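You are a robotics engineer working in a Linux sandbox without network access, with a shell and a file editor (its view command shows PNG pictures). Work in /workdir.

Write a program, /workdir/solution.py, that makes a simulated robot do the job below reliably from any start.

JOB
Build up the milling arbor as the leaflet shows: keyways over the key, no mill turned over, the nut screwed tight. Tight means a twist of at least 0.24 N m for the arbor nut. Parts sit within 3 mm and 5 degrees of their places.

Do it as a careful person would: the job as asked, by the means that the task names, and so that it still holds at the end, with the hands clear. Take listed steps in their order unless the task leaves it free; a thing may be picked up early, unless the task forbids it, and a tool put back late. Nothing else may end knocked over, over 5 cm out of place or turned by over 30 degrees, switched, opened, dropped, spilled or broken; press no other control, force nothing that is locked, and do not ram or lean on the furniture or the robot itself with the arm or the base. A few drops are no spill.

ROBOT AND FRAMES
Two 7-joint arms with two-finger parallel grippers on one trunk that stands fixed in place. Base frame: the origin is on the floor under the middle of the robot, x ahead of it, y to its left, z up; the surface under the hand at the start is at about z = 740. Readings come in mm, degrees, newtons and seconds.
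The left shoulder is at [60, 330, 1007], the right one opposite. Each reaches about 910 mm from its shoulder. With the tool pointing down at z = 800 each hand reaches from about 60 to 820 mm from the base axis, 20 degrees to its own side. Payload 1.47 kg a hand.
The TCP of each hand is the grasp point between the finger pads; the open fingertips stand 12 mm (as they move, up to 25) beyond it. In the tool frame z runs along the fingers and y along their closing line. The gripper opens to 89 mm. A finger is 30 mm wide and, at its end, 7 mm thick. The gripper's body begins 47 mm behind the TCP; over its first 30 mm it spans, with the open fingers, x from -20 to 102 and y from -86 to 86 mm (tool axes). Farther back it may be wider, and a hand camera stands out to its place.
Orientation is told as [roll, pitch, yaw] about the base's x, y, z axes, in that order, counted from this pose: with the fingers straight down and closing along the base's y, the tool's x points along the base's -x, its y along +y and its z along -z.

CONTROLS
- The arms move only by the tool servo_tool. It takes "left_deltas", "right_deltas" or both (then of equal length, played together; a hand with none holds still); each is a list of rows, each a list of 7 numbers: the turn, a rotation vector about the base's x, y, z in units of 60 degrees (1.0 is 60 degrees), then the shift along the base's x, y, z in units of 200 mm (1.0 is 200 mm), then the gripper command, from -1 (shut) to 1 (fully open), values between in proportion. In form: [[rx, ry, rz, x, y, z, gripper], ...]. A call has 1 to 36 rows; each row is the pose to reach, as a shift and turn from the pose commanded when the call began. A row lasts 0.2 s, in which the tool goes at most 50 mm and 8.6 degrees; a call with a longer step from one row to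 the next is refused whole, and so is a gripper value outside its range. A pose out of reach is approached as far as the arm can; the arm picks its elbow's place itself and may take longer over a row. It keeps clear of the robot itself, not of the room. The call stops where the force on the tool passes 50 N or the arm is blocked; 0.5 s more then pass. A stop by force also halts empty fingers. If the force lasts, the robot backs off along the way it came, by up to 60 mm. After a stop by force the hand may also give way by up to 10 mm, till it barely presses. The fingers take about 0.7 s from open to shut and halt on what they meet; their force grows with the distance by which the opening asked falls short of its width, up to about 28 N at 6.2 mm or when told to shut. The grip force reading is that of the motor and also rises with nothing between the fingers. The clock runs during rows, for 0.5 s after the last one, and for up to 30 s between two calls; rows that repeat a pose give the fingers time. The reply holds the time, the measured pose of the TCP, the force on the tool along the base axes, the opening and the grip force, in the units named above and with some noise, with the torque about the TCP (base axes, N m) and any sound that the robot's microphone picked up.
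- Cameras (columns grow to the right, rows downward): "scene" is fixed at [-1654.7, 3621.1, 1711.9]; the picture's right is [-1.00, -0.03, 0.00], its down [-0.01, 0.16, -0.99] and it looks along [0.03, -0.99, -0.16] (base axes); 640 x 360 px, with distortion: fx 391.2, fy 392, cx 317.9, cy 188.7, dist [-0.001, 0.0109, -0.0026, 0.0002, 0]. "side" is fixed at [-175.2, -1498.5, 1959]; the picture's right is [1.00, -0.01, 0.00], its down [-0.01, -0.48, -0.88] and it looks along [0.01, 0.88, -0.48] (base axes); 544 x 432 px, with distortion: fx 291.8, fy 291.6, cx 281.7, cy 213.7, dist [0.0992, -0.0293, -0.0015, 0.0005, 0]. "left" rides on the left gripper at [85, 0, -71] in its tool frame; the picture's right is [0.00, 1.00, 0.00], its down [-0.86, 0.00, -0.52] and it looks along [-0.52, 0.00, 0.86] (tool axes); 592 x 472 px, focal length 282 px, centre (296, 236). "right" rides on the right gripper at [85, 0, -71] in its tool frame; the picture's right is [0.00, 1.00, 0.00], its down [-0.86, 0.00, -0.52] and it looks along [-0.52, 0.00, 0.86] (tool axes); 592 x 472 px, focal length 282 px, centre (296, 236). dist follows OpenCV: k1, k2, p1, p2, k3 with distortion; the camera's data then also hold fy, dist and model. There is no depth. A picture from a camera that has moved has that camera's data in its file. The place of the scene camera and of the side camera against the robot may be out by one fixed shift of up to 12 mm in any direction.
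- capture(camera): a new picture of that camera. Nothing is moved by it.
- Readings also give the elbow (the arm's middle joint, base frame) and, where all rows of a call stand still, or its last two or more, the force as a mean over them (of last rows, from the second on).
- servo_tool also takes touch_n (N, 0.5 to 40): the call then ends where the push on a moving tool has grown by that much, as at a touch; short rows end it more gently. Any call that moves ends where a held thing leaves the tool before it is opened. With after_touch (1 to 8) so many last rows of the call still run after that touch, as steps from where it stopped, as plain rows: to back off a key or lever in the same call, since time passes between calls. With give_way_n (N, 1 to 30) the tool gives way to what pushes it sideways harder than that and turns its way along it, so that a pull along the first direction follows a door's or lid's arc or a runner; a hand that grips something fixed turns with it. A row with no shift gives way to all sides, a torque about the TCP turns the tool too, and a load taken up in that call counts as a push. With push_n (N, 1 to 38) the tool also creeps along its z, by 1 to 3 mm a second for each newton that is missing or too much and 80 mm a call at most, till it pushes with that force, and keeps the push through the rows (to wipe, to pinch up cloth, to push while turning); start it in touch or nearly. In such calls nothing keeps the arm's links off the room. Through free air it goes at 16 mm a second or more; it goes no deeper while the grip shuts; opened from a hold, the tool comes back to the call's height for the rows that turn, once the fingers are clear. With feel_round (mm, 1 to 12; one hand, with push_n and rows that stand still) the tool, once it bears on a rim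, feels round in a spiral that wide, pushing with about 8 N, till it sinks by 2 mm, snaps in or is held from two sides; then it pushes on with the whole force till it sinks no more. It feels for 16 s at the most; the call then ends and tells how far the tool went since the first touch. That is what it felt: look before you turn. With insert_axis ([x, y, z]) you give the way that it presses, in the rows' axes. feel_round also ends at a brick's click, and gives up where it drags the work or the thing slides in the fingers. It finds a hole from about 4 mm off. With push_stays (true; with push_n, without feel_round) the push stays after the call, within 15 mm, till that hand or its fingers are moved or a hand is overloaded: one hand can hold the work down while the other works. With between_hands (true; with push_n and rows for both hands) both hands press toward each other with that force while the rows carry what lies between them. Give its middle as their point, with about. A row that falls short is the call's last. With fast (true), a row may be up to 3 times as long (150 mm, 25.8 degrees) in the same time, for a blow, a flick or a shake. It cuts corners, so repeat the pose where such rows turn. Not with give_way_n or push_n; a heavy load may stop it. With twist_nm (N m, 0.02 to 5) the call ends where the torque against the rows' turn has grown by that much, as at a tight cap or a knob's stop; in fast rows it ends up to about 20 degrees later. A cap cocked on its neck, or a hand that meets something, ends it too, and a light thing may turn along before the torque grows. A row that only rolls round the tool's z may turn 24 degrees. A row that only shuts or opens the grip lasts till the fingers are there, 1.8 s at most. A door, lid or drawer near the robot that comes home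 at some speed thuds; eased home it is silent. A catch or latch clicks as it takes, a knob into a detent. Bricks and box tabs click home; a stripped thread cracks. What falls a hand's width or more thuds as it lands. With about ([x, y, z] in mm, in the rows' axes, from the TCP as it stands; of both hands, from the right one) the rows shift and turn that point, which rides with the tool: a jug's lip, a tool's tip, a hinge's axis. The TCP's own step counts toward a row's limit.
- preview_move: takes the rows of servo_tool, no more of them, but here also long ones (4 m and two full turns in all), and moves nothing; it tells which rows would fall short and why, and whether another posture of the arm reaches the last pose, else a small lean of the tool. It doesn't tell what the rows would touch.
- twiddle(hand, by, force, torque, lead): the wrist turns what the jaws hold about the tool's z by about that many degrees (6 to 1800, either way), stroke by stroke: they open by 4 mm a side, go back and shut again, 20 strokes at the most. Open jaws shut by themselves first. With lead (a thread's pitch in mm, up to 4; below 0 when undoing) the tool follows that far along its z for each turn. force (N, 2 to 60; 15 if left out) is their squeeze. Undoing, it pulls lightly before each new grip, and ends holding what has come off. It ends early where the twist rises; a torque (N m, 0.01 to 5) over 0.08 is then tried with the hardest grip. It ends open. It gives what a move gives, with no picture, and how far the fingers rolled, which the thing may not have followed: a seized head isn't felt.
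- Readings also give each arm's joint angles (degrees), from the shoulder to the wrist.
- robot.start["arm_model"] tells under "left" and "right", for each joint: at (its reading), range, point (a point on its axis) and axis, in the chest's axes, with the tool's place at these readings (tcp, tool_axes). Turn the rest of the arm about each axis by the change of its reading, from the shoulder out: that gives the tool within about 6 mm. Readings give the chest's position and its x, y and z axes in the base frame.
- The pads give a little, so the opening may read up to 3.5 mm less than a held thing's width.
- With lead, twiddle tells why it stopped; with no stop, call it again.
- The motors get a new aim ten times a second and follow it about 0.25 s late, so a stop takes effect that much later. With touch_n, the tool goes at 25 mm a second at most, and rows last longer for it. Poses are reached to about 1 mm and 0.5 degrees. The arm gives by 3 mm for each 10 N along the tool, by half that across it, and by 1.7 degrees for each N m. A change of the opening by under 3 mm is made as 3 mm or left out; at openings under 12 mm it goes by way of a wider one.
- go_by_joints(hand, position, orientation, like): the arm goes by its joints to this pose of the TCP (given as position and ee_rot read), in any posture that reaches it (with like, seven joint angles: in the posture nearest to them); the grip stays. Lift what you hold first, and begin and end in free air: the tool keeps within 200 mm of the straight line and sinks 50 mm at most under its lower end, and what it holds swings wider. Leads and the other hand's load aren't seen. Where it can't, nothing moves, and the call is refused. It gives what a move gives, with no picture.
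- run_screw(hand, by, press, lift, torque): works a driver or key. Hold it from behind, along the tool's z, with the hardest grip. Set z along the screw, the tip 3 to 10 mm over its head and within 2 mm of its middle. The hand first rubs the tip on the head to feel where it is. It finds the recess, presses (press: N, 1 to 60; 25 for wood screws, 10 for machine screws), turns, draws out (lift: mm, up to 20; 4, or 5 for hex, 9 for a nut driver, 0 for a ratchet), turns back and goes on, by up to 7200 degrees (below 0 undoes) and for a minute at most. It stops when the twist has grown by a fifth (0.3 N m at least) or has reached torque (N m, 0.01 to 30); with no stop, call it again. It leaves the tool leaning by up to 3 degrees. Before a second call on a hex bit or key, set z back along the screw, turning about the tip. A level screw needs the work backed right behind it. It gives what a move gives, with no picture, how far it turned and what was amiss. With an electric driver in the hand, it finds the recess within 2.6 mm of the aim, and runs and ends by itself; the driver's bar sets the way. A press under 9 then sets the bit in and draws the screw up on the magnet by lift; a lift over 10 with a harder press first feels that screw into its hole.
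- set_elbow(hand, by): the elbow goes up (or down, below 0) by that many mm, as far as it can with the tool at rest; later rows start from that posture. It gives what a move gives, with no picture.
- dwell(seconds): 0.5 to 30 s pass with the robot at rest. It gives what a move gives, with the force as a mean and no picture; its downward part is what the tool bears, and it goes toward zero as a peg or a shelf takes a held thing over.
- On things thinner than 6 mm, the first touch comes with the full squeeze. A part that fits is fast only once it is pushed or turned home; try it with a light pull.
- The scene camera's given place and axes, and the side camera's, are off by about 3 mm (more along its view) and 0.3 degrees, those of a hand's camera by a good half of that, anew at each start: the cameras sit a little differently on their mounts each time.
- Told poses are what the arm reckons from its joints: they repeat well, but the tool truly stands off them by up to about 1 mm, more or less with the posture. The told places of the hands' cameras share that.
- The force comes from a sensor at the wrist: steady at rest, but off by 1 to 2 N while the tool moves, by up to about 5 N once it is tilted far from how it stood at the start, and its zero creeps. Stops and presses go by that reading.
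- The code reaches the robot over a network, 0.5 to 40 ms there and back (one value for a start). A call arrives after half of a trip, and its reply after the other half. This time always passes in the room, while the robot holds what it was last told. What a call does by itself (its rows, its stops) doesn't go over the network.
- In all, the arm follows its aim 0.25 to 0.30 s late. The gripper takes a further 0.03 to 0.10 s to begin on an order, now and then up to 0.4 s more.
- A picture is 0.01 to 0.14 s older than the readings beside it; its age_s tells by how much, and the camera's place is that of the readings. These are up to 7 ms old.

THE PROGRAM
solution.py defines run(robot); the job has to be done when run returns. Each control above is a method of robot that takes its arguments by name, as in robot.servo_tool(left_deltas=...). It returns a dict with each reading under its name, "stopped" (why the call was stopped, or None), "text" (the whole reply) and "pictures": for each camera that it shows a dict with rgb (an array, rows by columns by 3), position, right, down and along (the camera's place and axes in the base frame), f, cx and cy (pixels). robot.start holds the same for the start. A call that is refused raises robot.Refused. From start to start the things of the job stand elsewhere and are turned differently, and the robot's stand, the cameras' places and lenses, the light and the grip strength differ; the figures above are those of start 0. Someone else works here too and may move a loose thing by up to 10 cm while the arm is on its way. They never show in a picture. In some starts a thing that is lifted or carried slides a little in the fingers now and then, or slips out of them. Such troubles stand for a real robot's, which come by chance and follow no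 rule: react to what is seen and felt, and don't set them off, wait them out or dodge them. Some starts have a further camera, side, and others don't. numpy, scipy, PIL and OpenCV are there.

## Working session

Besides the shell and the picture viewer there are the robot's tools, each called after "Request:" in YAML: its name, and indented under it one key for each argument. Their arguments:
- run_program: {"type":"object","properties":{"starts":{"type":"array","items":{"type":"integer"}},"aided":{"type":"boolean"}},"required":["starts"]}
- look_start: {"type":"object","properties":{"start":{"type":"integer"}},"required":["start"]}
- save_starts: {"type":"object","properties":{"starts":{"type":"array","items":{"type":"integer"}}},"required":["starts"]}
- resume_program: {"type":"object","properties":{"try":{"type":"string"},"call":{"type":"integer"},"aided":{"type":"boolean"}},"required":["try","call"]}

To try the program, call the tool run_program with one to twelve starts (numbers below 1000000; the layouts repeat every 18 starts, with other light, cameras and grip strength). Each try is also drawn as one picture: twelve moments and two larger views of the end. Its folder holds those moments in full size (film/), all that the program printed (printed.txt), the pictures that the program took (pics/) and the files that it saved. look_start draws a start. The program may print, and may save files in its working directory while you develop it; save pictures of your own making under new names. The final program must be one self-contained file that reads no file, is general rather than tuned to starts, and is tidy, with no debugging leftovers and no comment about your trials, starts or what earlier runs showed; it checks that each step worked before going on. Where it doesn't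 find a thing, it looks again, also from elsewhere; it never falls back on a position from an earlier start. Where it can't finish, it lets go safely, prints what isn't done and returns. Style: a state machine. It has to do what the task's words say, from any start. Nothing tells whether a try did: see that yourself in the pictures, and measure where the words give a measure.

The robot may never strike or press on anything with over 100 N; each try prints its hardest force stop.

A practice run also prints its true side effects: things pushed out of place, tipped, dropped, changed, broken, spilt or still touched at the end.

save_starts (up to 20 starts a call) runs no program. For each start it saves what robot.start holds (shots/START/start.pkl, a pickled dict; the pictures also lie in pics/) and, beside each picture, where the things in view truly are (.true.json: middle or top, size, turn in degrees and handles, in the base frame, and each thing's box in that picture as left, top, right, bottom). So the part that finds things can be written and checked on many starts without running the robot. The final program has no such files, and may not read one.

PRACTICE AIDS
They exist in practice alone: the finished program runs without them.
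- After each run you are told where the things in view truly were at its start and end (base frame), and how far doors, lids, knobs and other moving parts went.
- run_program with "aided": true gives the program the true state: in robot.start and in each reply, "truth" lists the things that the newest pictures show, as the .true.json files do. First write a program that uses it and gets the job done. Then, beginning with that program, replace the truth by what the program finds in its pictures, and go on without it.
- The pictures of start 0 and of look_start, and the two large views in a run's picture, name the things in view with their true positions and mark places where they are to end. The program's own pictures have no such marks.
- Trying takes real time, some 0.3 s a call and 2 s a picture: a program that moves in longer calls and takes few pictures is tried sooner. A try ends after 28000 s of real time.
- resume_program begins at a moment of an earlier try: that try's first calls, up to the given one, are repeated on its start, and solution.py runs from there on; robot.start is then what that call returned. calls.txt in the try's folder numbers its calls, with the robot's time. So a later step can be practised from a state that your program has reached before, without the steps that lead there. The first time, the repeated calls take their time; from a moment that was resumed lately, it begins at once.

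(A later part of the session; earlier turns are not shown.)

View /workdir/runs/035_start1011/film.png

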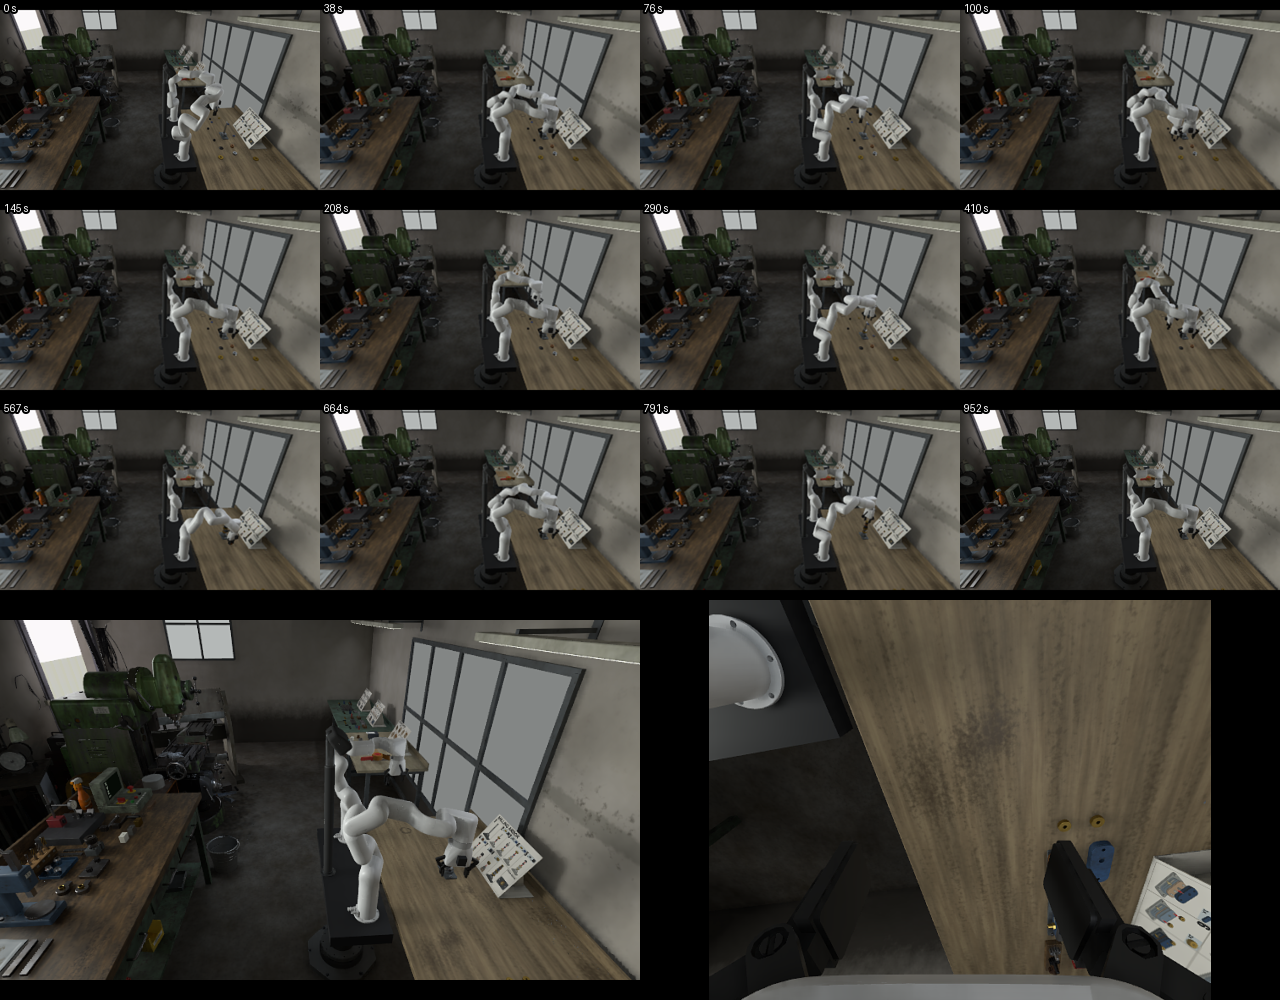

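```bash
cd /workdir; ls runs/035_start1011/pics | tail -12; tail -25 runs/035_start1011/calls.txt | cut -c1-220; ls runs/035_start1011/film
```

```text
451_right.json
451_right.png
453_right.json
453_right.png
456_right.json
456_right.png
462_right.json
462_right.png
467_right.json
467_right.png
487_right.json
487_right.png
411 743.0 s capture
412 744.6 s servo_tool
413 749.4 s servo_tool
414 751.5 s servo_tool
415 753.2 s servo_tool
416 753.2 s capture
417 754.4 s servo_tool
418 756.9 s servo_tool
419 791.5 s twiddle
420 796.4 s servo_tool
421 798.0 s servo_tool
422 852.7 s twiddle
423 853.8 s servo_tool
424 908.5 s twiddle
425 909.7 s servo_tool
426 921.5 s twiddle
427 922.8 s servo_tool
428 939.4 s twiddle
429 940.7 s servo_tool
430 941.9 s servo_tool
431 943.0 s servo_tool
432 948.0 s servo_tool
433 948.0 s capture
434 949.3 s servo_tool
435 951.7 s go_by_joints
00_0s.png
01_38s.png
02_76s.png
03_100s.png
04_145s.png
05_208s.png
06_290s.png
07_410s.png
08_567s.png
09_664s.png
10_791s.png
11_952s.png
```

```bash
cd /workdir; cat dev/p1_head.py; cat dev/p4_job.py
```

```text
"""Build up the milling arbor: collars, mills and bush in the leaflet's order, then the nut.

Lengths are in mm, angles in degrees and forces in N, in the robot's base frame unless said otherwise.
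The job is run by the state machine `Job`; each state returns the next one.
"""
import re
from collections import Counter
from dataclasses import dataclass, replace

import cv2
import numpy as np
from scipy import ndimage, optimize
from scipy.spatial.transform import Rotation


# ---------------------------------------------------------------- the kit

@dataclass(frozen=True)
class Kind:
    name: str
    colour: str
    diameter: float
    height: float
    face: float                 # radius of the upper face
    bore: float = 8.3           # radius
    teeth: int = 0
    first_tooth: float = 0.0    # angle from the keyway to a tooth's edge on the upper face
    hand: int = 1               # -1 where the teeth point the other way round


LONG = Kind("long collar", "grey", 27, 16, 13.4)
SHORT = Kind("short collar", "blue", 27, 9, 13.4)
SIDE = Kind("side mill", "gold", 52, 10, 26.0, teeth=12, first_tooth=1.0)
SLAB = Kind("slab mill", "bright", 42, 20, 21.0, teeth=8, first_tooth=29.7)
ANGLE = Kind("angle mill", "dark", 48, 11, 17.1, teeth=14, first_tooth=14.1)
BUSH = Kind("running bush", "bronze", 36, 22, 17.9)
NUT = Kind("arbor nut", "gold", 32, 14, 15.3, bore=7.1)
UNDERSIDES = {SIDE: replace(SIDE, hand=-1), SLAB: replace(SLAB, first_tooth=1.7, hand=-1),
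              ANGLE: replace(ANGLE, face=24.0, hand=-1)}
LEAFLET_ORDER = (LONG, SIDE, SHORT, SLAB, SHORT, SIDE, LONG, ANGLE, SHORT, BUSH, LONG, NUT)

BENCH = 740.0
PLATE_TOP = BENCH + 10
PLATE_HALF = np.array([35.0, 62.0])     # along the key's direction, across it
FIRST_SEAT = BENCH + 46
KEY_TOP = BENCH + 148
SHOULDER = BENCH + 192
TIP = BENCH + 204.7
NUT_PITCH = 1.5
LEAFLET_SLOPE = 63.0
LEAFLET_WIDTH = 420.0
KIT_SPREAD = 600.0                      # things farther from the arbor belong to another job
TRAVEL_Z = TIP + 85


# ---------------------------------------------------------------- geometry

UP = np.array([0.0, 0.0, 1.0])


def wrap(angle):
    return (angle + 180.0) % 360.0 - 180.0


def heading(angle):
    angle = np.radians(angle)
    return np.stack([np.cos(angle), np.sin(angle)], -1)


def bearing(vector):
    return np.degrees(np.arctan2(vector[1], vector[0]))


def at(xy, z):
    xy = np.asarray(xy, float)[..., :2]
    return np.concatenate([xy, np.broadcast_to(np.asarray(z, float)[..., None], xy.shape[:-1] + (1,))], -1)


def tool_axes(yaw, lean=0.0, roll=0.0):
    return Rotation.from_euler("xyz", [roll, lean, yaw], degrees=True).as_matrix() * [-1, 1, -1]


def fingertip(opening):
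    """How far the fingertips stand beyond the TCP; the fingers swing on links of 55 mm."""
    return np.sqrt(55.0 ** 2 - (opening / 2 - 9.0) ** 2) - 30.0


@dataclass
class Part:
    kind: Kind
    xy: np.ndarray
    keyway: float = None        # bearing of the keyway, once seen from near
    upside_down: bool = False


@dataclass
class Arbor:
    xy: np.ndarray
    key: float                  # bearing of the key


@dataclass
class Leaflet:
    """The leaflet's lower edge on the bench, from its right end to its left."""
    right: np.ndarray
    left: np.ndarray

    @property
    def back(self):
        return heading(bearing(self.left - self.right) - 90)



# ---------------------------------------------------------------- the job

SURVEY_ROUNDS = (   # x, y, z and yaw of the left hand; the right hand mirrors them
    ((560, 440, 1080, 90), (560, 250, 1080, 90), (560, 60, 1080, 90)),
    ((420, 560, 1080, 90), (400, 140, 1080, 60), (600, 340, 1060, 150), (600, 120, 1060, 30)),
)
TIP_SEARCH = ((0, 0), (2.5, 0), (-2.5, 0), (0, 2.5), (0, -2.5), (5, 0), (-5, 0))
CLEAR_Z = TIP + 42          # the TCP passes over the arbor at this height
DEEPEST_Z = TIP - 45        # below this the palm meets the arbor's tip
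MEETING = np.array([400.0, 0.0, TIP + 135])    # where one hand passes a part to the other
SEATED_TWIST = 0.06         # N m; the nut has met the stack
TIGHT_TWIST = 0.24
TIGHTENING = ((70, 0.30), (12, 0.28), (12, 0.26), (12, 0.25))   # turn and twist; less for fingers that slip
NUT_DRAG = 2.0              # the parts above the key turn about this far with the nut


@dataclass
class Hold:
    """A part in the fingers, in the tool's frame."""
    centre: np.ndarray          # of its upper face
    keyway: float               # the keyway's bearing less the hand's yaw
    scale: float = 1.0          # its apparent size


class Job:
    VISITS = 14                 # to any one state for any one part

    def __init__(self, robot):
        self.link = Link(robot)
        self.arms = [Arm(self.link, "left"), Arm(self.link, "right")]
        self.arm = self.arms[0]             # the one at work
        self.builders = []                  # those that reach the arbor
        self.arbor = self.leaflet = None
        self.parts = []                     # on the bench
        self.done = 0                       # parts on the arbor
        self.part = self.lie = self.way = self.hold = None
        self.failed = []                    # approaches to the next part
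        self.tight = False

    def run(self):
        state, visits = self.survey, Counter()
        while state:
            visits[state, self.done] += 1
            if visits[state, self.done] > self.VISITS:
                state = self.give_up
            try:
                state = state()
            except Stuck as mishap:
                print(f"{self.kind.name}: {mishap}")
                state = self.recover

    # ---- what is known

    @property
    def kind(self):
        return LEAFLET_ORDER[self.done]

    @property
    def seat(self):
        return FIRST_SEAT + sum(kind.height for kind in LEAFLET_ORDER[:self.done])

    @property
    def keyed(self):
        """Whether the key itself sets the turn of the next part."""
        return self.seat < KEY_TOP - 4

    @property
    def keyway_goal(self):
        return self.arbor.key + (0 if self.keyed else NUT_DRAG)

    @property
    def axis(self):
        """The arbor as the working arm finds it."""
        return Arbor(self.arm.arbor_xy, self.arbor.key)

    @property
    def top(self):
        """The middle of the held part's upper face."""
        return self.arm.position + self.arm.axes @ self.hold.centre

    @property
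    def bottom(self):
        return self.top[2] - self.kind.height

    @property
    def gripping(self):
        return self.arm.grips(self.kind)

    @property
    def at_arbor(self):
        return self.arm.arbor_xy is not None and np.linalg.norm(self.arm.position[:2] - self.arm.arbor_xy) < 25

    def balls(self, but=None):
        return obstacles(self.arbor, self.leaflet, [part for part in self.parts if part is not but])

    def arbor_yaw(self, arm, keyway):
        """The yaw that puts a keyway, given from the hand's yaw, over the key."""
        return arm.outward(self.arbor.xy) + 180 if self.kind is NUT else self.keyway_goal - keyway

    def direct(self, way, keyway):
        """Whether a part that is taken this way can go on the arbor without a new grip."""
        if way.arm not in self.builders or way.lean:
            return False
        if keyway is None:
            return True
        return abs(way.arm.last_joint(self.arbor.xy, self.arbor_yaw(way.arm, keyway - way.yaw))) < Arm.ROLL_LIMIT

    def ways_to(self, part):
        balls = self.balls(but=part)
        ways = [way for arm in self.builders for way in approaches(arm, part.xy, part.kind, [0], balls)
                if self.direct(way, part.keyway)]
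        return ways or [way for arm in self.arms for way in approaches(arm, part.xy, part.kind, LEANS, balls)]

    def ways_over(self, xy, slack=0.0):
        """Approaches for a hand that stays above the plate and the loose parts, farther from the arbor if need be."""
        balls = self.balls()
        for extra in np.arange(0, slack + 1, 5):
            spot = xy + extra * heading(bearing(xy - self.arbor.xy))
            ways = [way for arm in self.arms
                    for way in approaches(arm, spot, self.kind, LEANS, balls[balls[:, 2] > PLATE_TOP + 5])]
            if ways:
                break
        return ways

    def aim(self, bottom):
        """The TCP's place and yaw for the held part to be on the arbor's axis, its lower face at this height."""
        yaw = self.arbor_yaw(self.arm, self.hold.keyway)
        return at(self.axis.xy, bottom + self.kind.height) - tool_axes(yaw) @ self.hold.centre, yaw

    # ---- moves that several states share

    def use(self, arm):
        for other in self.arms:
            if other is not arm:
                other.park()
        self.arm = arm
        return arm

    def approach(self, way, opening, goal):
        """Bring an empty hand down to a goal near the bench."""
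        arm = self.use(way.arm)
        arm.rise()
        arm.travel(way.entry, way.yaw, way.lean)
        arm.preset_jaws(opening)
        arm.go(goal, way.yaw, way.lean)
        return arm

    def poke(self, way, height, stroke, **options):
        """Come down with shut fingers to this height, or until they touch something, and make a stroke."""
        growth = fingertip(0) - fingertip(ready_opening(self.kind))
        arm = self.approach(way, 0, way.hover + HOVER * UP)
        arm.shift((height + growth - BENCH - 2 * HOVER) * UP, touch_n=3)
        arm.shift(at(stroke, 0), **options)
        arm.go(arm.position + HOVER * UP)

    def transport(self, low_routes, goal, yaw):
        """Take the held part to a goal, low over the bench if one of the routes is free."""
        arm, balls = self.arm, obstacles(self.arbor, self.leaflet, [])
        lean = self.way.lean
        route = next((route for route in low_routes if passable(arm, route, yaw, balls)), None)
        if route is None:
            arm.rise()
            route = [arm.entry(goal, tool_axes(yaw, lean)), goal]
        for point in route:
            arm.go(point, yaw, lean)
        if not self.gripping:
            raise Slipped(f"the {arm.name} hand lost its load")

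    def lower(self, bottom, **options):
        """Lower the held part until its lower face is at this height. Tells whether it met nothing on the way."""
        return self.bottom <= bottom or self.arm.shift((bottom - self.bottom) * UP, **options)

    def ease(self, lift):
        """Lift the held part a little and give way to what pushes it aside."""
        self.arm.shift(at(self.arm.force / 3, lift))

    def let_go(self):
        self.hold = None
        self.arm.set_jaws(ready_opening(self.kind))

    def take_on_arbor(self, bottom, keyway=None):
        """Grip the part that is on the arbor with its lower face at this height."""
        arm, kind = self.arm, self.kind
        yaw = arm.outward(self.axis.xy) + 180
        grip_z = bottom + fingertip(kind.diameter) + 2.5
        if grip_z < DEEPEST_Z:
            raise Stuck("it hangs on the shaft, below the fingers' reach")
        arm.preset_jaws(ready_opening(kind))
        arm.go(at(self.axis.xy, CLEAR_Z), yaw, 0)
        arm.shift((grip_z - arm.position[2]) * UP, touch_n=6)
        arm.set_jaws(0)
        if not self.gripping:
            raise Stuck("the fingers did not get it on the arbor")
        self.way = Approach(arm, yaw, 0.0, 0.0, arm.position, arm.position)
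        centre = np.array([0, 0, arm.position[2] - bottom - kind.height])
        self.hold = Hold(centre, (self.keyway_goal if keyway is None else keyway) - arm.yaw)

    def screw(self, by, twist, squeeze):
        """Turn the nut and bring the hand back on the axis. Tells the twist that stopped it, or 0."""
        yaw = self.arm.yaw
        reached = self.arm.twiddle(by, twist, squeeze)
        self.arm.go(at(self.axis.xy, self.arm.position[2]), yaw, 0)
        return reached

    # ---- states

    def survey(self):
        """Look over the bench, from more places if need be, for the arbor and the parts that are left."""
        charts, wanted = [], LEAFLET_ORDER[self.done:]
        for stations in SURVEY_ROUNDS:
            for arm in sorted(self.arms, key=lambda arm: arm.parked):
                self.use(arm).rise()
                for x, y, z, yaw in stations:
                    arm.travel(np.array([x, arm.side * y, z], float), arm.side * yaw)
                    charts.append(Chart(arm.look()))
            self.leaflet = find_leaflet(charts) or self.leaflet
            if all(arm.arbor_xy is None for arm in self.arms):
                self.arbor = find_plate(charts, self.leaflet)
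            if self.arbor:
                self.parts = find_parts(charts, self.arbor, self.leaflet, self.seat, wanted)
                if len(self.parts) == len(wanted):
                    break
        if not self.arbor:
            return self.survey
        if not any(part.kind is self.kind for part in self.parts):      # on the plate it hardly shows from afar
            self.parts += [Part(self.kind, self.arbor.xy + 48 * heading(self.arbor.key + side)) for side in (90, -90)]
        self.builders = [arm for arm in self.arms if arm.reaches(at(self.arbor.xy, CLEAR_Z), tool_axes(0))]
        return self.gauge if any(arm.arbor_xy is None for arm in self.builders) else self.choose

    def gauge(self):
        """Circle the arbor's tip with one hand to learn the axis, the key's side and the camera's error."""
        arm = self.use(next(arm for arm in self.builders if arm.arbor_xy is None))
        xy = self.arbor.xy
        yaws = arm.outward(xy) + arm.side * np.array([45, 135, 225, 315])
        arm.set_jaws(arm.OPEN)
        arm.travel(arm.entry(xy, tool_axes(0)), yaws[0])
        sights = [(arm.look(), arm.axes)]
        arm.go(at(xy, CLEAR_Z))
        for yaw in yaws:
            arm.go(at(xy, TIP + 18), yaw, 0)
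            sights.append((arm.look(), arm.axes))
        arm.go(at(xy + 75 * heading(yaws[2]), TIP + 18), yaws[2], 0)
        sights.append((arm.look(), arm.axes))
        arm.go(at(arm.position, CLEAR_Z))
        xy, shift, plainness = gauge_tip(sights[1:], xy)
        for view, axes in sights:
            view.origin += axes @ shift
        views = [view for view, _ in sights]
        angle = square_up(views[0], Arbor(xy, self.arbor.key)).key
        darkness = {key: key_darkness(views[1:5], xy, key) for key in (angle, angle + 180)}
        if plainness < 0.45 or np.ptp(list(darkness.values())) < 0.15:
            raise Stuck("the arbor does not show plainly")
        arm.arbor_xy, arm.camera_shift = xy, shift
        self.arbor = Arbor(xy, max(darkness, key=darkness.get))
        return self.gauge if any(arm.arbor_xy is None for arm in self.builders) else self.choose

    def choose(self):
        """Pick the next part and the way to come down on it."""
        def cost(option):
            part, way = option
            return (way.cost + 100 * (not self.direct(way, part.keyway)) + np.linalg.norm(part.xy - self.arbor.xy) / 100
                    + 150 * sum(way.resembles(failed, 35) for failed in self.failed))
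< truncated lines 376-395 >
...)
                part.xy = self.lie.middle[:2]
                return self.lay_flat if self.lie.tilt > 60 else self.push_off
            face = find_face(view, kind, at(self.lie.middle, floor + kind.height), 12)
        blue = view.like(SHORT, at(face.xy, floor) + skin(kind, arm.yaw + 180)).mean() > 0.7
        if face.plainness < 0.55 or kind is (LONG if blue else SHORT):
            print(f"{kind.name}: it is not where it was seen")
            self.failed.append(way)
            return self.survey
        part.xy, part.keyway, part.upside_down = face.xy, face.keyway, face.upside_down
        ways = self.ways_to(part)
        if not ways:
            print(f"{kind.name}: the fingers have no room beside it")
            return self.drag
        return self.grasp if any(way.resembles(other, 0) for other in ways) else self.choose

    def lay_flat(self):
        """Grip a part that stands on its edge, to set it down with the hand leaning the other way."""
        part, lie, kind = self.part, self.lie, self.kind
        self.failed.append(self.way)
        leans, balls = LEANS[np.abs(LEANS) >= 16], self.balls(but=part)
        ways = [way for arm in self.arms for way in approaches(arm, part.xy, kind, leans, balls)
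                if abs(wrap(2 * (way.yaw - lie.toward))) <= 12]
        if not ways:
            return self.drag
        way, depth = min(ways, key=lambda way: way.cost), fingertip(kind.diameter) - 6
        goal = lie.middle - depth * tool_axes(way.yaw, way.lean)[:, 2]
        arm = self.approach(way, ready_opening(kind), goal + HOVER * UP)
        arm.shift(-HOVER * UP, touch_n=3)
        arm.set_jaws(0)
        if not self.gripping:
            raise Stuck("the fingers did not get it")
        self.parts = [other for other in self.parts if other is not part]
        self.hold = Hold(np.array([0, 0, depth + half_height(kind, 45) - kind.height]), 0.0)
        self.way = replace(way, lean=way.lean - 44 * np.sign(way.lean))
        arm.go(arm.position + 25 * UP, way.yaw, way.lean, step=15)
        return self.ferry

    def push_off(self):
        """Push a part off what it leans on."""
        lie, kind, push = self.lie, self.kind, heading(self.lie.toward)
        self.failed.append(self.way)
        ways = self.ways_over(self.part.xy - (half_height(kind, 90 - lie.tilt) + 17) * push)
        if not ways:
            return self.drag
        height = lie.middle[2] + half_height(kind, lie.tilt) - 5
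        self.poke(min(ways, key=lambda way: way.cost), height, (12 + 0.7 * kind.diameter) * push, touch_n=8)
        return self.survey

    def drag(self):
        """Press on a part that lies on the plate or close to something, and draw it into the open."""
        xy, balls = self.part.xy, self.balls(but=self.part)
        self.failed.append(self.way)
        way = min(self.ways_over(xy, self.kind.diameter / 2), key=lambda way: way.cost, default=None)
        if way is None:
            raise Stuck("no hand gets at it")
        strokes = [stroke for stroke in 60 * heading(np.arange(0, 360, 20))
                   if way.arm.reaches(way.hover + at(stroke, 0), tool_axes(way.yaw, way.lean))]
        stroke = max(strokes, key=lambda stroke: room_at(xy + stroke / 3, balls) + room_at(xy + stroke, balls))
        self.poke(way, BENCH + self.kind.height - 3, stroke, push_n=4)
        return self.survey

    def grasp(self):
        """Feel for the bench beside the part, grip it low and see how it sits in the fingers."""
        arm, way, kind = self.arm, self.way, self.kind
        self.failed.append(way)
        point = grasp_point(self.part.xy, kind, way.yaw, way.lean)
        arm.go(point + 24 * UP, way.yaw, way.lean)
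        for touch in (2, 3):
            arm.shift(point - 3 * UP - arm.position, touch_n=touch)
            if arm.position[2] < point[2] + 2.5:
                break
        else:
            raise Stuck("the fingers met something above the bench")
        growth = fingertip(kind.diameter) - fingertip(ready_opening(kind))
        arm.shift((growth + (-1.0 if kind is ANGLE else 0.8)) * UP)   # the angle mill has only a low rim to hold
        arm.set_jaws(0)
        if not self.gripping:
            raise Stuck("the fingers did not get it")
        top = at(self.part.xy, BENCH + kind.height)
        face = find_face(arm.look(), kind, top, 6)
        centre = (at(face.xy, top[2]) - arm.position) @ arm.axes
        differs = wrap(self.part.keyway - face.keyway)      # a mill may turn as its teeth settle on the fingers
        agrees = face.upside_down == self.part.upside_down and (kind.teeth or abs(differs) < 15)
        if face.plainness < 0.5 or abs(centre[1]) > 6 or not agrees:
            raise Stuck("it does not show plainly in the fingers")
        self.failed.pop()
        self.parts = [part for part in self.parts if part is not self.part]
        keyway = face.keyway + (differs / 2 if abs(differs) < 10 else 0)
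        self.hold = Hold(centre * [1, 0, 1], keyway - arm.yaw, face.scale)
        arm.go(arm.position + HOVER * UP, way.yaw, way.lean, step=15)
        if face.upside_down and not way.lean:
            return self.turn_over
        return self.carry if self.direct(way, keyway) else self.ferry

    def turn_over(self):
        """Pass a mill that lay upside down to the other hand, which takes it from the far side."""
        giver, kind = self.arm, self.kind
        taker = next(arm for arm in self.arms if arm is not giver)
        depth = fingertip(kind.diameter) - (2.0 if kind is ANGLE else -1.0)
        giver.park()
        try:
            giver.point_across(MEETING, -45)
            goal = self.top + depth * giver.axes[:, 2]
            taker.set_jaws(ready_opening(kind))
            taker.point_across(goal + 50 * giver.axes[:, 2], 45)
            taker.shift(goal - taker.position, touch_n=5)
            taker.set_jaws(0)
            if taker.grips(kind):
                self.arm, self.hold = taker, Hold(np.array([0, 0, depth - kind.height]), 0.0)
        finally:
            empty = taker if self.arm is giver else giver
            empty.set_jaws(ready_opening(kind))
            empty.shift(-70 * empty.axes[:, 2], step=20)
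            self.use(self.arm).park()
        return self.ferry

    def ferry(self):
        """Set the held part down on a free spot, from where it can be gripped anew for the arbor."""
        arm, kind, balls = self.arm, self.kind, self.balls()
        spots = np.array([[x, y] for x in np.arange(380.0, 640, 30) for y in np.arange(-390.0, 400, 30)])
        for spot in sorted(spots, key=lambda spot: np.linalg.norm(spot - arm.position[:2])):
            room = room_at(spot, balls) - kind.diameter / 2
            far = all(np.linalg.norm(spot - other.shoulder[:2]) > 640 for other in self.builders)
            if room < 45 or far or any(np.linalg.norm(spot - way.hover[:2]) < 50 for way in self.failed):
                continue
            ways = list(approaches(arm, spot, kind, [self.way.lean], balls))
            if ways:
                break
        else:
            raise Stuck("there is no free spot on the bench")
        way = min(ways, key=lambda way: way.cost + abs(arm.turn_to(way.hover, way.yaw)) / 10)
        self.failed.append(way)
        self.transport([[way.hover]] if self.bottom < BENCH + 2 * HOVER else [], way.hover, way.yaw)
        self.lower(BENCH - 6, touch_n=3)
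        if self.bottom > BENCH + max(7, kind.height - 2):       # more than it can have slid in the fingers
            raise Stuck("the spot on the bench is not free")
        self.failed.pop()
        self.parts.append(Part(kind, self.top[:2], arm.yaw + self.hold.keyway))
        self.let_go()
        arm.go(way.hover)
        return self.choose

    def carry(self):
        """Bring the part over the arbor's tip and see whether it has slid in the fingers."""
        arm, hold = self.arm, self.hold
        over, yaw = self.aim(TIP + 10)
        here = arm.position
        spots = [here[:2], *(self.arbor.xy + radius * heading(angle)
                             for radius in (110, 140, 170) for angle in range(0, 360, 15))]

        def cost(spot):
            gap = min((np.linalg.norm(spot - part.xy) for part in self.parts), default=np.inf)
            return np.linalg.norm(spot - self.arbor.xy) + 0.4 * np.linalg.norm(spot - here[:2]) + 2 * max(70 - gap, 0)

        routes = [[at(spot, here[2]), at(spot, over[2] + 4)] for spot in sorted(spots, key=cost)]
        self.transport(routes, over, yaw)
        arm.go(over, yaw, 0)
        face = find_face(arm.look(), self.kind, self.top, 6, arm.yaw + hold.keyway, hold.scale)
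        along, across, _ = (at(face.xy, self.top[2]) - self.top) @ arm.axes
        if face.plainness < 0.4 or not -2.5 < along < 6 or abs(across) > 2:
            raise Stuck("it has shifted in the fingers")
        if along > 1.7:     # the slanting camera shows a slide down the fingers as a shift toward it
            hold.centre[2] += along
        return self.start_nut if self.kind is NUT else self.find_tip

    def find_tip(self):
        """Feel for the place where the bore takes the arbor's tip."""
        centre = self.hold.centre
        for offset in TIP_SEARCH:
            self.hold.centre = centre + [*offset, 0]
            self.arm.go(*self.aim(TIP + 6), 0)
            self.lower(TIP - 9, touch_n=4)
            if self.bottom < TIP - 5:
                return self.pass_shoulder
            self.arm.shift(6 * UP)
        raise Stuck("it does not go over the arbor's tip")

    def pass_shoulder(self):
        """Coax the part from the thread onto the wider shaft."""
        for _ in range(6):
            self.lower(SHOULDER - 9, step=1.5, touch_n=11)
            if self.bottom < SHOULDER - 6:
                return self.thread
            self.ease(0.7)
        raise Stuck("it does not pass the shaft's shoulder")

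    def thread(self):
        """Lower the part until it lies on the stack or the key has it, and let go."""
        arm = self.arm
        goal = max(self.seat - 4, self.bottom - (arm.position[2] - DEEPEST_Z))
        twists = iter([4, -8, 12, -16, 20, -24])
        for _ in range(8):
            if self.keyed:
                self.lower(KEY_TOP + 6, touch_n=11)
                self.lower(goal, step=1.2, touch_n=6)
            else:
                self.lower(goal, touch_n=11)
            if self.bottom < max(goal, self.seat) + 4:
                self.let_go()
                arm.go(at(arm.position, CLEAR_Z))
                return self.check
            if abs(self.bottom - KEY_TOP) < 6:
                self.ease(5)
                arm.shift(np.zeros(3), turn=next(twists, 0))
            else:
                self.ease(0.7)
        raise Stuck("it does not go down the arbor")

    def check(self):
        """See from aside whether the part is on its seat."""
        arm, axis = self.arm, self.axis
        yaw = arm.outward(axis.xy) + arm.side * 35
        arm.preset_jaws(arm.OPEN)
        arm.go(at(axis.xy - 40 * heading(yaw), CLEAR_Z), yaw, 0)
        gap = gap_on_arbor(arm.look(), self.kind, axis, self.seat)
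        if gap is None:
            print(f"{self.kind.name}: it is not on the arbor")
            return self.survey
        if self.kind is NUT:
            if gap < 3 and self.tight:
                return self.finish
            self.take_on_arbor(self.seat + gap)
            return self.run_down
        if gap >= 4:
            self.take_on_arbor(self.seat + gap)
            raise Stuck("it has not reached its seat")
        return self.advance if self.keyed else self.align

    def align(self):
        """See from above whether a keyway that the key does not reach is in line with it; if not, turn it."""
        arm, axis = self.arm, self.axis
        yaw = max(axis.key + np.array([-90, 90]), key=lambda yaw: heading(yaw) @ (arm.shoulder[:2] - axis.xy))
        place = axis.xy + 15 * heading(axis.key) + 85 * heading(yaw)
        arm.go(at(place, CLEAR_Z), yaw, 0)
        arm.go(at(place, TIP - 20))
        keyway = keyway_on_arbor(arm.look(), self.kind, axis, self.seat + self.kind.height)
        arm.go(at(place, CLEAR_Z))
        amiss = self.keyway_goal - keyway
        if abs(amiss) < 2:
            return self.advance
        self.take_on_arbor(self.seat, keyway)
        if abs(amiss) > 6:
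            return self.step_back
        arm.shift(3 * UP)
        arm.shift(np.zeros(3), turn=amiss)
        return self.thread

    def step_back(self):
        """Take off a part that has turned far and look again at the one below, which it may have dragged round."""
        self.arm.go(at(self.arm.position, CLEAR_Z), step=10)
        self.ferry()
        self.arm.rise()
        self.done -= 1
        return self.check

    def advance(self):
        self.done += 1
        self.failed = []
        return self.choose

    def start_nut(self):
        """Set the nut on the thread."""
        self.arm.go(*self.aim(TIP + 6), 0)
        self.arm.shift(-14 * UP, step=1.5, touch_n=4)
        if abs(self.bottom - TIP + 1) > 6:
            raise Stuck("it does not meet the thread")
        return self.run_down

    def run_down(self):
        """Turn the nut lightly until it meets the stack."""
        self.hold = None
        if any(self.screw(by, SEATED_TWIST, 15) for by in (540, 720, 720, 720, 720)):
            return self.tighten
        raise Stuck("it does not run down the thread")

    def tighten(self):
        """Tighten the nut in short strokes, as long ones would drag the collars round."""
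        self.tight = any(self.screw(by, twist, 60) > TIGHT_TWIST for by, twist in TIGHTENING)
        if not self.tight:
            return self.run_down
        self.let_go()
        self.arm.go(at(self.arm.position, CLEAR_Z))
        return self.check

    def recover(self):
        """Get the hand free after a mishap and take up the job again from what is seen."""
        arm, at_arbor = self.arm, self.at_arbor
        if not (self.hold and self.gripping):
            self.hold = None
            arm.set_jaws(max(arm.opening, ready_opening(self.kind)))
        height = CLEAR_Z if at_arbor else BENCH + 25 + HOVER
        if arm.position[2] < height:
            arm.glide(at(arm.position, height), step=10)
        if self.hold:
            return self.ferry
        return self.check if at_arbor else self.survey

    def finish(self):
        self.clear_hands()
        print("The arbor is built up and its nut is tight.")

    def give_up(self):
        try:
            if self.hold and self.recover() == self.ferry:
                self.ferry()
        except Stuck as mishap:
            print(mishap)
        self.clear_hands()
        print("Not done:", ", ".join(kind.name for kind in LEAFLET_ORDER[self.done:]))

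    def clear_hands(self):
        try:
            self.arm.park()
        except Stuck as mishap:
            print(mishap)


def run(robot):
    Job(robot).run()
```

View /workdir/runs/035_start1011/pics/487_right.png

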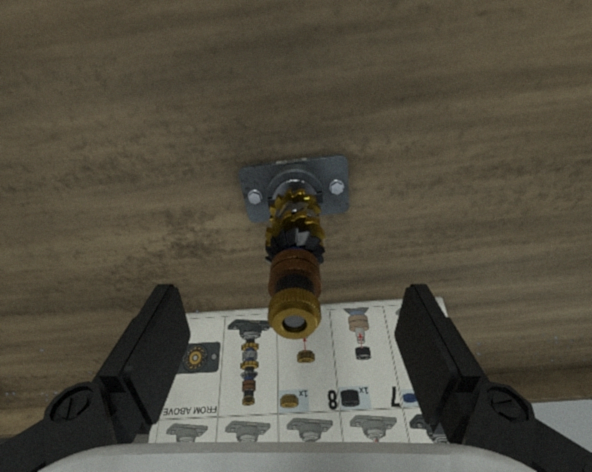

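```bash
cd /workdir; cat dev/p3_arm.py; sed -n 255,285p dev/p4_job.py
```

```text
# ---------------------------------------------------------------- the arms

class Stuck(Exception):
    """A move did not get where it was meant to go."""


class Slipped(Stuck):
    """The held part has left the fingers."""


class Link:
    """The robot and its latest readings."""

    def __init__(self, robot):
        self.robot = robot
        self.reply = robot.start

    def call(self, control, **arguments):
        try:
            self.reply = getattr(self.robot, control)(**arguments)
        except self.robot.Refused as refusal:
            raise Stuck(f"{control} was refused: {refusal}") from refusal
        return self.reply


class Arm:
    UPPER, FORE, WRIST_OUT, WRIST_UP = 297.7, 351.2, 76.0, 247.0
    STRETCH = 638.0             # greatest distance from shoulder to wrist that is used
    ROLL_LIMIT = 160.0          # of the last joint
    OPEN = 88.9

    def __init__(self, link, name):
        self.link, self.name = link, name
        self.side = 1 if name == "left" else -1
        chest = np.array(link.reply["chest position"], float)
        self.shoulder = chest + link.reply["arm_model"][name]["point"][0]
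        self.jaws = 1.0
        self.camera_shift = np.zeros(3)     # the camera's error, in the tool's axes
        self.arbor_xy = None                # where this arm finds the arbor's axis
        self.parked = False

    def read(self, what):
        return self.link.reply[f"{self.name}_{what}"]

    @property
    def position(self):
        return np.array(self.read("position"), float)

    @property
    def axes(self):
        roll, lean, yaw = self.read("ee_rot")
        return tool_axes(yaw, lean, roll)

    @property
    def yaw(self):
        return self.read("ee_rot")[2]

    @property
    def lean(self):
        return self.read("ee_rot")[1]

    @property
    def opening(self):
        return self.read("gripper_width")

    @property
    def force(self):
        return np.array(self.read("force"), float)

    def grips(self, kind):
        return -2.5 < self.opening - kind.diameter < 1.5

    def wrist(self, position, axes):
        along = axes[:, 2]
        flange = position - self.WRIST_UP * along
        out = flange - self.shoulder
        out -= along * (out @ along)
        return flange - self.WRIST_OUT * out / np.linalg.norm(out)

    def reaches(self, position, axes):
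        return 230 < np.linalg.norm(self.wrist(position, axes) - self.shoulder) < self.STRETCH

    def outward(self, xy):
        return bearing(xy[:2] - self.shoulder[:2])

    def last_joint(self, xy, yaw):
        return wrap(self.side * (yaw - self.outward(xy)) - 180)

    def posture(self, position, yaw, lean):
        """Joint angles for this pose with the elbow straight up, clear of everything on the bench."""
        axes = tool_axes(yaw, lean)
        arm = self.wrist(position, axes) - self.shoulder
        span = min(np.linalg.norm(arm), self.UPPER + self.FORE - 1)
        lift = np.arccos((self.UPPER ** 2 + span ** 2 - self.FORE ** 2) / (2 * self.UPPER * span))
        bend = np.arccos((span ** 2 - self.UPPER ** 2 - self.FORE ** 2) / (2 * self.UPPER * self.FORE))
        second = 79.8 - np.degrees(np.arcsin(arm[2] / span) + lift)
        fourth = 23.0 + np.degrees(bend)
        outward = np.degrees(np.arcsin(axes[:2, 2] @ heading(bearing(arm))))
        return [-self.side * bearing(arm), second, 0.0, fourth, 0.0, 180 - second - fourth - outward,
                self.last_joint(position, yaw)]

    def by_joints(self, position, orientation, posture):
        self.parked = False
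        self.link.call("go_by_joints", hand=self.name, position=[float(v) for v in position],
                       orientation=[float(wrap(v)) for v in orientation], like=[float(v) for v in posture])
        if np.linalg.norm(self.position - position) > 6:
            raise Stuck(f"the {self.name} hand did not get to {np.round(position)}")

    def travel(self, position, yaw, lean=0.0):
        """Go by the joints to a pose high over the bench."""
        self.by_joints(position, [0, lean, yaw], self.posture(position, yaw, lean))

    def point_across(self, position, spin):
        """Go by the joints to a pose that points level at the other arm, spun about the fingers' direction."""
        self.by_joints(position, [-90 * self.side, 180 + spin, 0], [16, -12, 0, 144, 102, 78, spin - 44])

    def play(self, rows, **limits):
        self.parked = False
        rows = [[float(v) for v in row] for row in rows]
        stopped = self.link.call("servo_tool", **{f"{self.name}_deltas": rows}, **limits)["stopped"]
        if stopped and "left the tool" in stopped:
            raise Slipped(f"the {self.name} hand lost its load")
        return stopped

    def turn_to(self, position, yaw):
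        """The turn to this yaw, the way round that the last joint allows."""
        turn = wrap(yaw - self.yaw)
        if abs(turn) > 10:
            swing = wrap(self.outward(position) - self.outward(self.position))
            joint = self.read("joint angles")[6] + self.side * (turn - swing)
            turn += self.side * 360 * np.round((self.last_joint(position, yaw) - joint) / 360)
        return turn

    def glide(self, position, yaw=None, lean=None, step=35.0):
        """Go in a straight line. Tells whether it got there."""
        position = np.asarray(position, float)
        lean = self.lean if lean is None else lean
        turn = 0.0 if yaw is None else self.turn_to(position, yaw)
        while True:
            start, axes, (roll, lean_now, yaw_now) = self.position, self.axes, self.read("ee_rot")
            spin = np.hypot(turn, lean - lean_now) + abs(roll)
            count = int(max(np.linalg.norm(position - start) / step, spin / 7.5)) + 1
            now = min(count, 34, int(count * 160 / max(abs(turn), 1)))
            rows = []
            for share in np.arange(1, now + 1) / count:
                goal = tool_axes(yaw_now + share * turn, lean_now + share * (lean - lean_now), (1 - share) * roll)
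                rotation = Rotation.from_matrix(goal @ axes.T).as_rotvec(degrees=True)
                rows.append([*rotation / 60, *(position - start) * share / 200, self.jaws])
            stopped = self.play(rows + rows[-1:] * (2 if now == count else 0))
            if stopped:
                raise Stuck(f"the {self.name} hand was stopped: {stopped}")
            if now == count:
                return np.linalg.norm(self.position - position) < 5
            turn -= turn * now / count + wrap(self.yaw - yaw_now - turn * now / count)

    def go(self, position, yaw=None, lean=None, **options):
        """Glide there; near full stretch the arm lags and needs a second call."""
        if not any(self.glide(position, yaw, lean, **options) for _ in range(2)):
            raise Stuck(f"the {self.name} hand did not get to {np.round(position)}")

    def shift(self, by, turn=0.0, step=3.0, **limits):
        """Add a small shift and a turn about the vertical to the commanded pose. Tells whether it ran through."""
        by = np.asarray(by, float)
        count = min(int(max(np.linalg.norm(by) / step, abs(turn) / 4)) + 1, 34)
        rows = [[0, 0, turn * share / 60, *by * share / 200, self.jaws] for share in np.arange(1, count + 1) / count]
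        return not self.play(rows + rows[-1:] * 2, **limits)

    def preset_jaws(self, opening):
        """Have the jaws take this opening during the next move."""
        self.jaws = float(np.clip(2 * opening / self.OPEN - 1, -1, 1))

    def set_jaws(self, opening):
        self.preset_jaws(opening)
        self.play([[0, 0, 0, 0, 0, 0, self.jaws]] * 3)

    def twiddle(self, by, torque, squeeze):
        """Screw clockwise, stroke by stroke. Tells the twist at which it stopped, or 0 if it ran through."""
        reply = self.link.call("twiddle", hand=self.name, by=by, force=squeeze, torque=torque, lead=NUT_PITCH)
        self.preset_jaws(self.opening)
        stopped = reply["stopped"] or ""
        reached = re.search(r"at about ([\d.]+) N m", stopped)
        return float(reached[1]) if reached else torque * ("rose to the torque" in stopped)

    def rise(self):
        """Go up to the travelling height, drawing in as far as the arm needs to."""
        if self.position[2] < TRAVEL_Z - 10:
            self.go(self.entry(self.position, self.axes))

    def entry(self, position, axes):
        """The nearest place within reach at travelling height."""
        point = at(position, TRAVEL_Z)
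        inward = -at(heading(self.outward(point)), 0)
        while np.linalg.norm(self.wrist(point, axes) - self.shoulder) > self.STRETCH - 5:
            point = point + 4 * inward
        return point

    def park(self):
        if not self.parked:
            self.rise()
            self.travel(self.shoulder + [320, self.side * 130, 90], self.side * 100)
            self.parked = True

    def look(self):
        picture = self.link.robot.capture(camera=self.name)["pictures"][self.name]
        return View(picture, self.axes @ self.camera_shift)


# ---------------------------------------------------------------- planning

def hand_boxes(opening):
    """Fingers, knuckles, body and camera as boxes in the tool's frame: lower and upper corners."""
    finger, knuckle = opening / 2 + 12, 57 + opening / 3
    lower = [[-16, -finger, -20], [-18, -knuckle, -70], [-42, -56, -215], [30, -18, -125]]
    upper = [[16, finger, 25], [18, knuckle, -15], [42, 56, -45], [114, 18, -60]]
    return np.array(lower, float), np.array(upper, float)


def obstacles(arbor, leaflet, parts):
    """Everything on the bench as balls: rows of x, y, z and radius."""
    balls = [[*arbor.xy, z, 28 if z < KEY_TOP + 30 else 17] for z in np.arange(BENCH + 20, TIP - 5, 12)]
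    along, across = heading(arbor.key), heading(arbor.key + 90)
    for a in np.linspace(-1, 1, 5):
        for b in np.linspace(-1, 1, 9):
            spot = arbor.xy + a * (PLATE_HALF[0] - 7) * along + b * (PLATE_HALF[1] - 7) * across
            balls.append([*spot, PLATE_TOP, 9])
    for part in parts:
        balls.append([*part.xy, BENCH + part.kind.height / 2, part.kind.diameter / 2])
    if leaflet is not None:
        run, rise = heading(LEAFLET_SLOPE)
        for foot in np.linspace(leaflet.right, leaflet.left, 22):
            for up in np.arange(0, 310, 18):
                balls.append([*(foot + (up * run + 8) * leaflet.back), BENCH + up * rise, 14])
    return np.array(balls)


def room_at(xy, balls):
    return (np.linalg.norm(balls[:, :2] - xy, axis=1) - balls[:, 3]).min()


def clearance(arm, position, axes, opening, balls):
    lower, upper = hand_boxes(opening)
    local = ((balls[:, :3] - position) @ axes)[:, None]
    to_hand = np.linalg.norm(np.maximum(np.maximum(lower - local, local - upper), 0), axis=2).min(1)
    to_wrist = np.linalg.norm(balls[:, :3] - arm.wrist(position, axes), axis=1) - 45
    return (np.minimum(to_hand, to_wrist) - balls[:, 3]).min()


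@dataclass
class Approach:
    """A way for a hand to come down on a spot of the bench."""
    arm: Arm
    yaw: float
    lean: float
    cost: float
    hover: np.ndarray
    entry: np.ndarray

    def resembles(self, other, turn):
        return self.arm is other.arm and self.lean == other.lean and abs(wrap(self.yaw - other.yaw)) <= turn


HOVER = 38.0
LEANS = np.arange(-28.0, 29, 4)


def ready_opening(kind):
    return kind.diameter + 14


def grasp_point(xy, kind, yaw, lean):
    """The TCP's place when the ready fingers touch the bench beside the part; a leaning hand uses its low corner."""
    axes = tool_axes(yaw, lean)
    tips = axes[:, 2] * fingertip(ready_opening(kind))
    corner = axes[:, 0] * np.sign(-axes[2, 0])
    return at(xy - tips[:2] - min(abs(lean), 7) * corner[:2], BENCH - tips[2] - 15 * corner[2])


def approaches(arm, xy, kind, leans, balls):
    """All free ways for this arm to come down on a part."""
    opening = ready_opening(kind)
    near = balls[np.linalg.norm(balls[:, :2] - xy, axis=1) < 300]
    for lean in leans:
        for yaw in np.arange(-180.0, 180.0, 10.0):
            axes = tool_axes(yaw, lean)
            point = grasp_point(xy, kind, yaw, lean)
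            hover = point + HOVER * UP
            joint = abs(arm.last_joint(point, yaw))
            if joint > arm.ROLL_LIMIT or not (arm.reaches(point, axes) and arm.reaches(hover, axes)):
                continue
            entry = arm.entry(hover, axes)
            way = [point, *np.linspace(hover, entry, 7)]
            room = min(clearance(arm, spot, axes, opening, near) for spot in way) if len(near) else np.inf
            if room > 3:
                cost = 2 * abs(lean) + max(25 - room, 0) + 3 * max(10 - room, 0) + max(joint - 120, 0) / 8
                yield Approach(arm, yaw, lean, cost, hover, entry)


def passable(arm, route, yaw, balls):
    """Whether the hand can follow these points with its load, turning to this yaw on the first leg."""
    turn, start = arm.turn_to(route[0], yaw), arm.position
    shares = np.linspace(0, 1, int(np.linalg.norm(route[0] - start) / 12 + abs(turn) / 6) + 2)
    poses = [(start + share * (route[0] - start), arm.yaw + share * turn) for share in shares]
    poses += [(point, yaw) for leg in zip(route, route[1:]) for point in np.linspace(*leg, 8)]
    needed = min(clearance(arm, start, arm.axes, arm.opening, balls) - 1, 18)
    for point, yaw_there in poses:
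        axes = tool_axes(yaw_there, arm.lean)
        if not arm.reaches(point, axes) or clearance(arm, point, axes, arm.opening, balls) < needed:
            return False
    return True

        self.arbor = Arbor(xy, max(darkness, key=darkness.get))
        return self.gauge if any(arm.arbor_xy is None for arm in self.builders) else self.choose

    def choose(self):
        """Pick the next part and the way to come down on it."""
        def cost(option):
            part, way = option
            return (way.cost + 100 * (not self.direct(way, part.keyway)) + np.linalg.norm(part.xy - self.arbor.xy) / 100
                    + 150 * sum(way.resembles(failed, 35) for failed in self.failed))

        parts = [part for part in self.parts if part.kind is self.kind]
        options = ([(part, way) for part in parts for way in self.ways_to(part)]
                   or [(part, way) for part in parts for way in self.ways_over(part.xy, 25)])
        if not options:
            return self.survey
        self.part, self.way = min(options, key=cost)
        return self.inspect

    def inspect(self):
        """Hover over the part and see exactly where it and its keyway are."""
        way, part, kind = self.way, self.part, self.kind
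        arm = self.approach(way, ready_opening(kind), way.hover)
        view = arm.look()
        floor = PLATE_TOP if in_box(part.xy - self.arbor.xy, self.arbor.key, PLATE_HALF) else BENCH
        face = find_face(view, kind, at(part.xy, floor + kind.height), 12)
        if face.plainness < 0.8:
            self.lie = find_lie(view, UNDERSIDES[kind] if face.upside_down else kind, part.xy, floor, arm.opening)
            if self.lie.tilt > 15 and self.lie.plainness > 0.33:
                print(f"{kind.name}: it does not lie flat")
                part.xy = self.lie.middle[:2]
                return self.lay_flat if self.lie.tilt > 60 else self.push_off
```

```bash
cd /workdir; cat dev/st4.py; python3 dev/st4.py 2>&1 | tail -70
```

```text
import re,glob,sys,numpy as np,pickle
def wrap(a): return (a+180)%360-180
for f in sorted(sum([glob.glob(f'/workdir/runs/{p}*/log.txt') for p in sys.argv[1:]],[])):
    out=[]
    for l in open(f):
        m=re.match(r"= keyway_on_arbor align (\w+) \w+ ([\d.-]+) TRUE.*'kw', ([\d.-]+), 'tilt', (\d+)",l)
        if m: out.append('%s %.1f/%d'%(m[1][0],wrap(float(m[2])-180),wrap(2*float(m[3]))/2))
    R=pickle.load(open(f.replace('log.txt','rec.pkl'),'rb')); r=R[-1]
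    end=['%s %d'%(t['name'][0],wrap(2*(t['yaw']+90))/2) for t in sorted(r['truth'] or [],key=lambda t:t['centre'][2]) if 888<t['centre'][2]<930] if r['done']==11 else ''
    if out: print(f.split('/')[3],' | '.join(out),' END',end)
```

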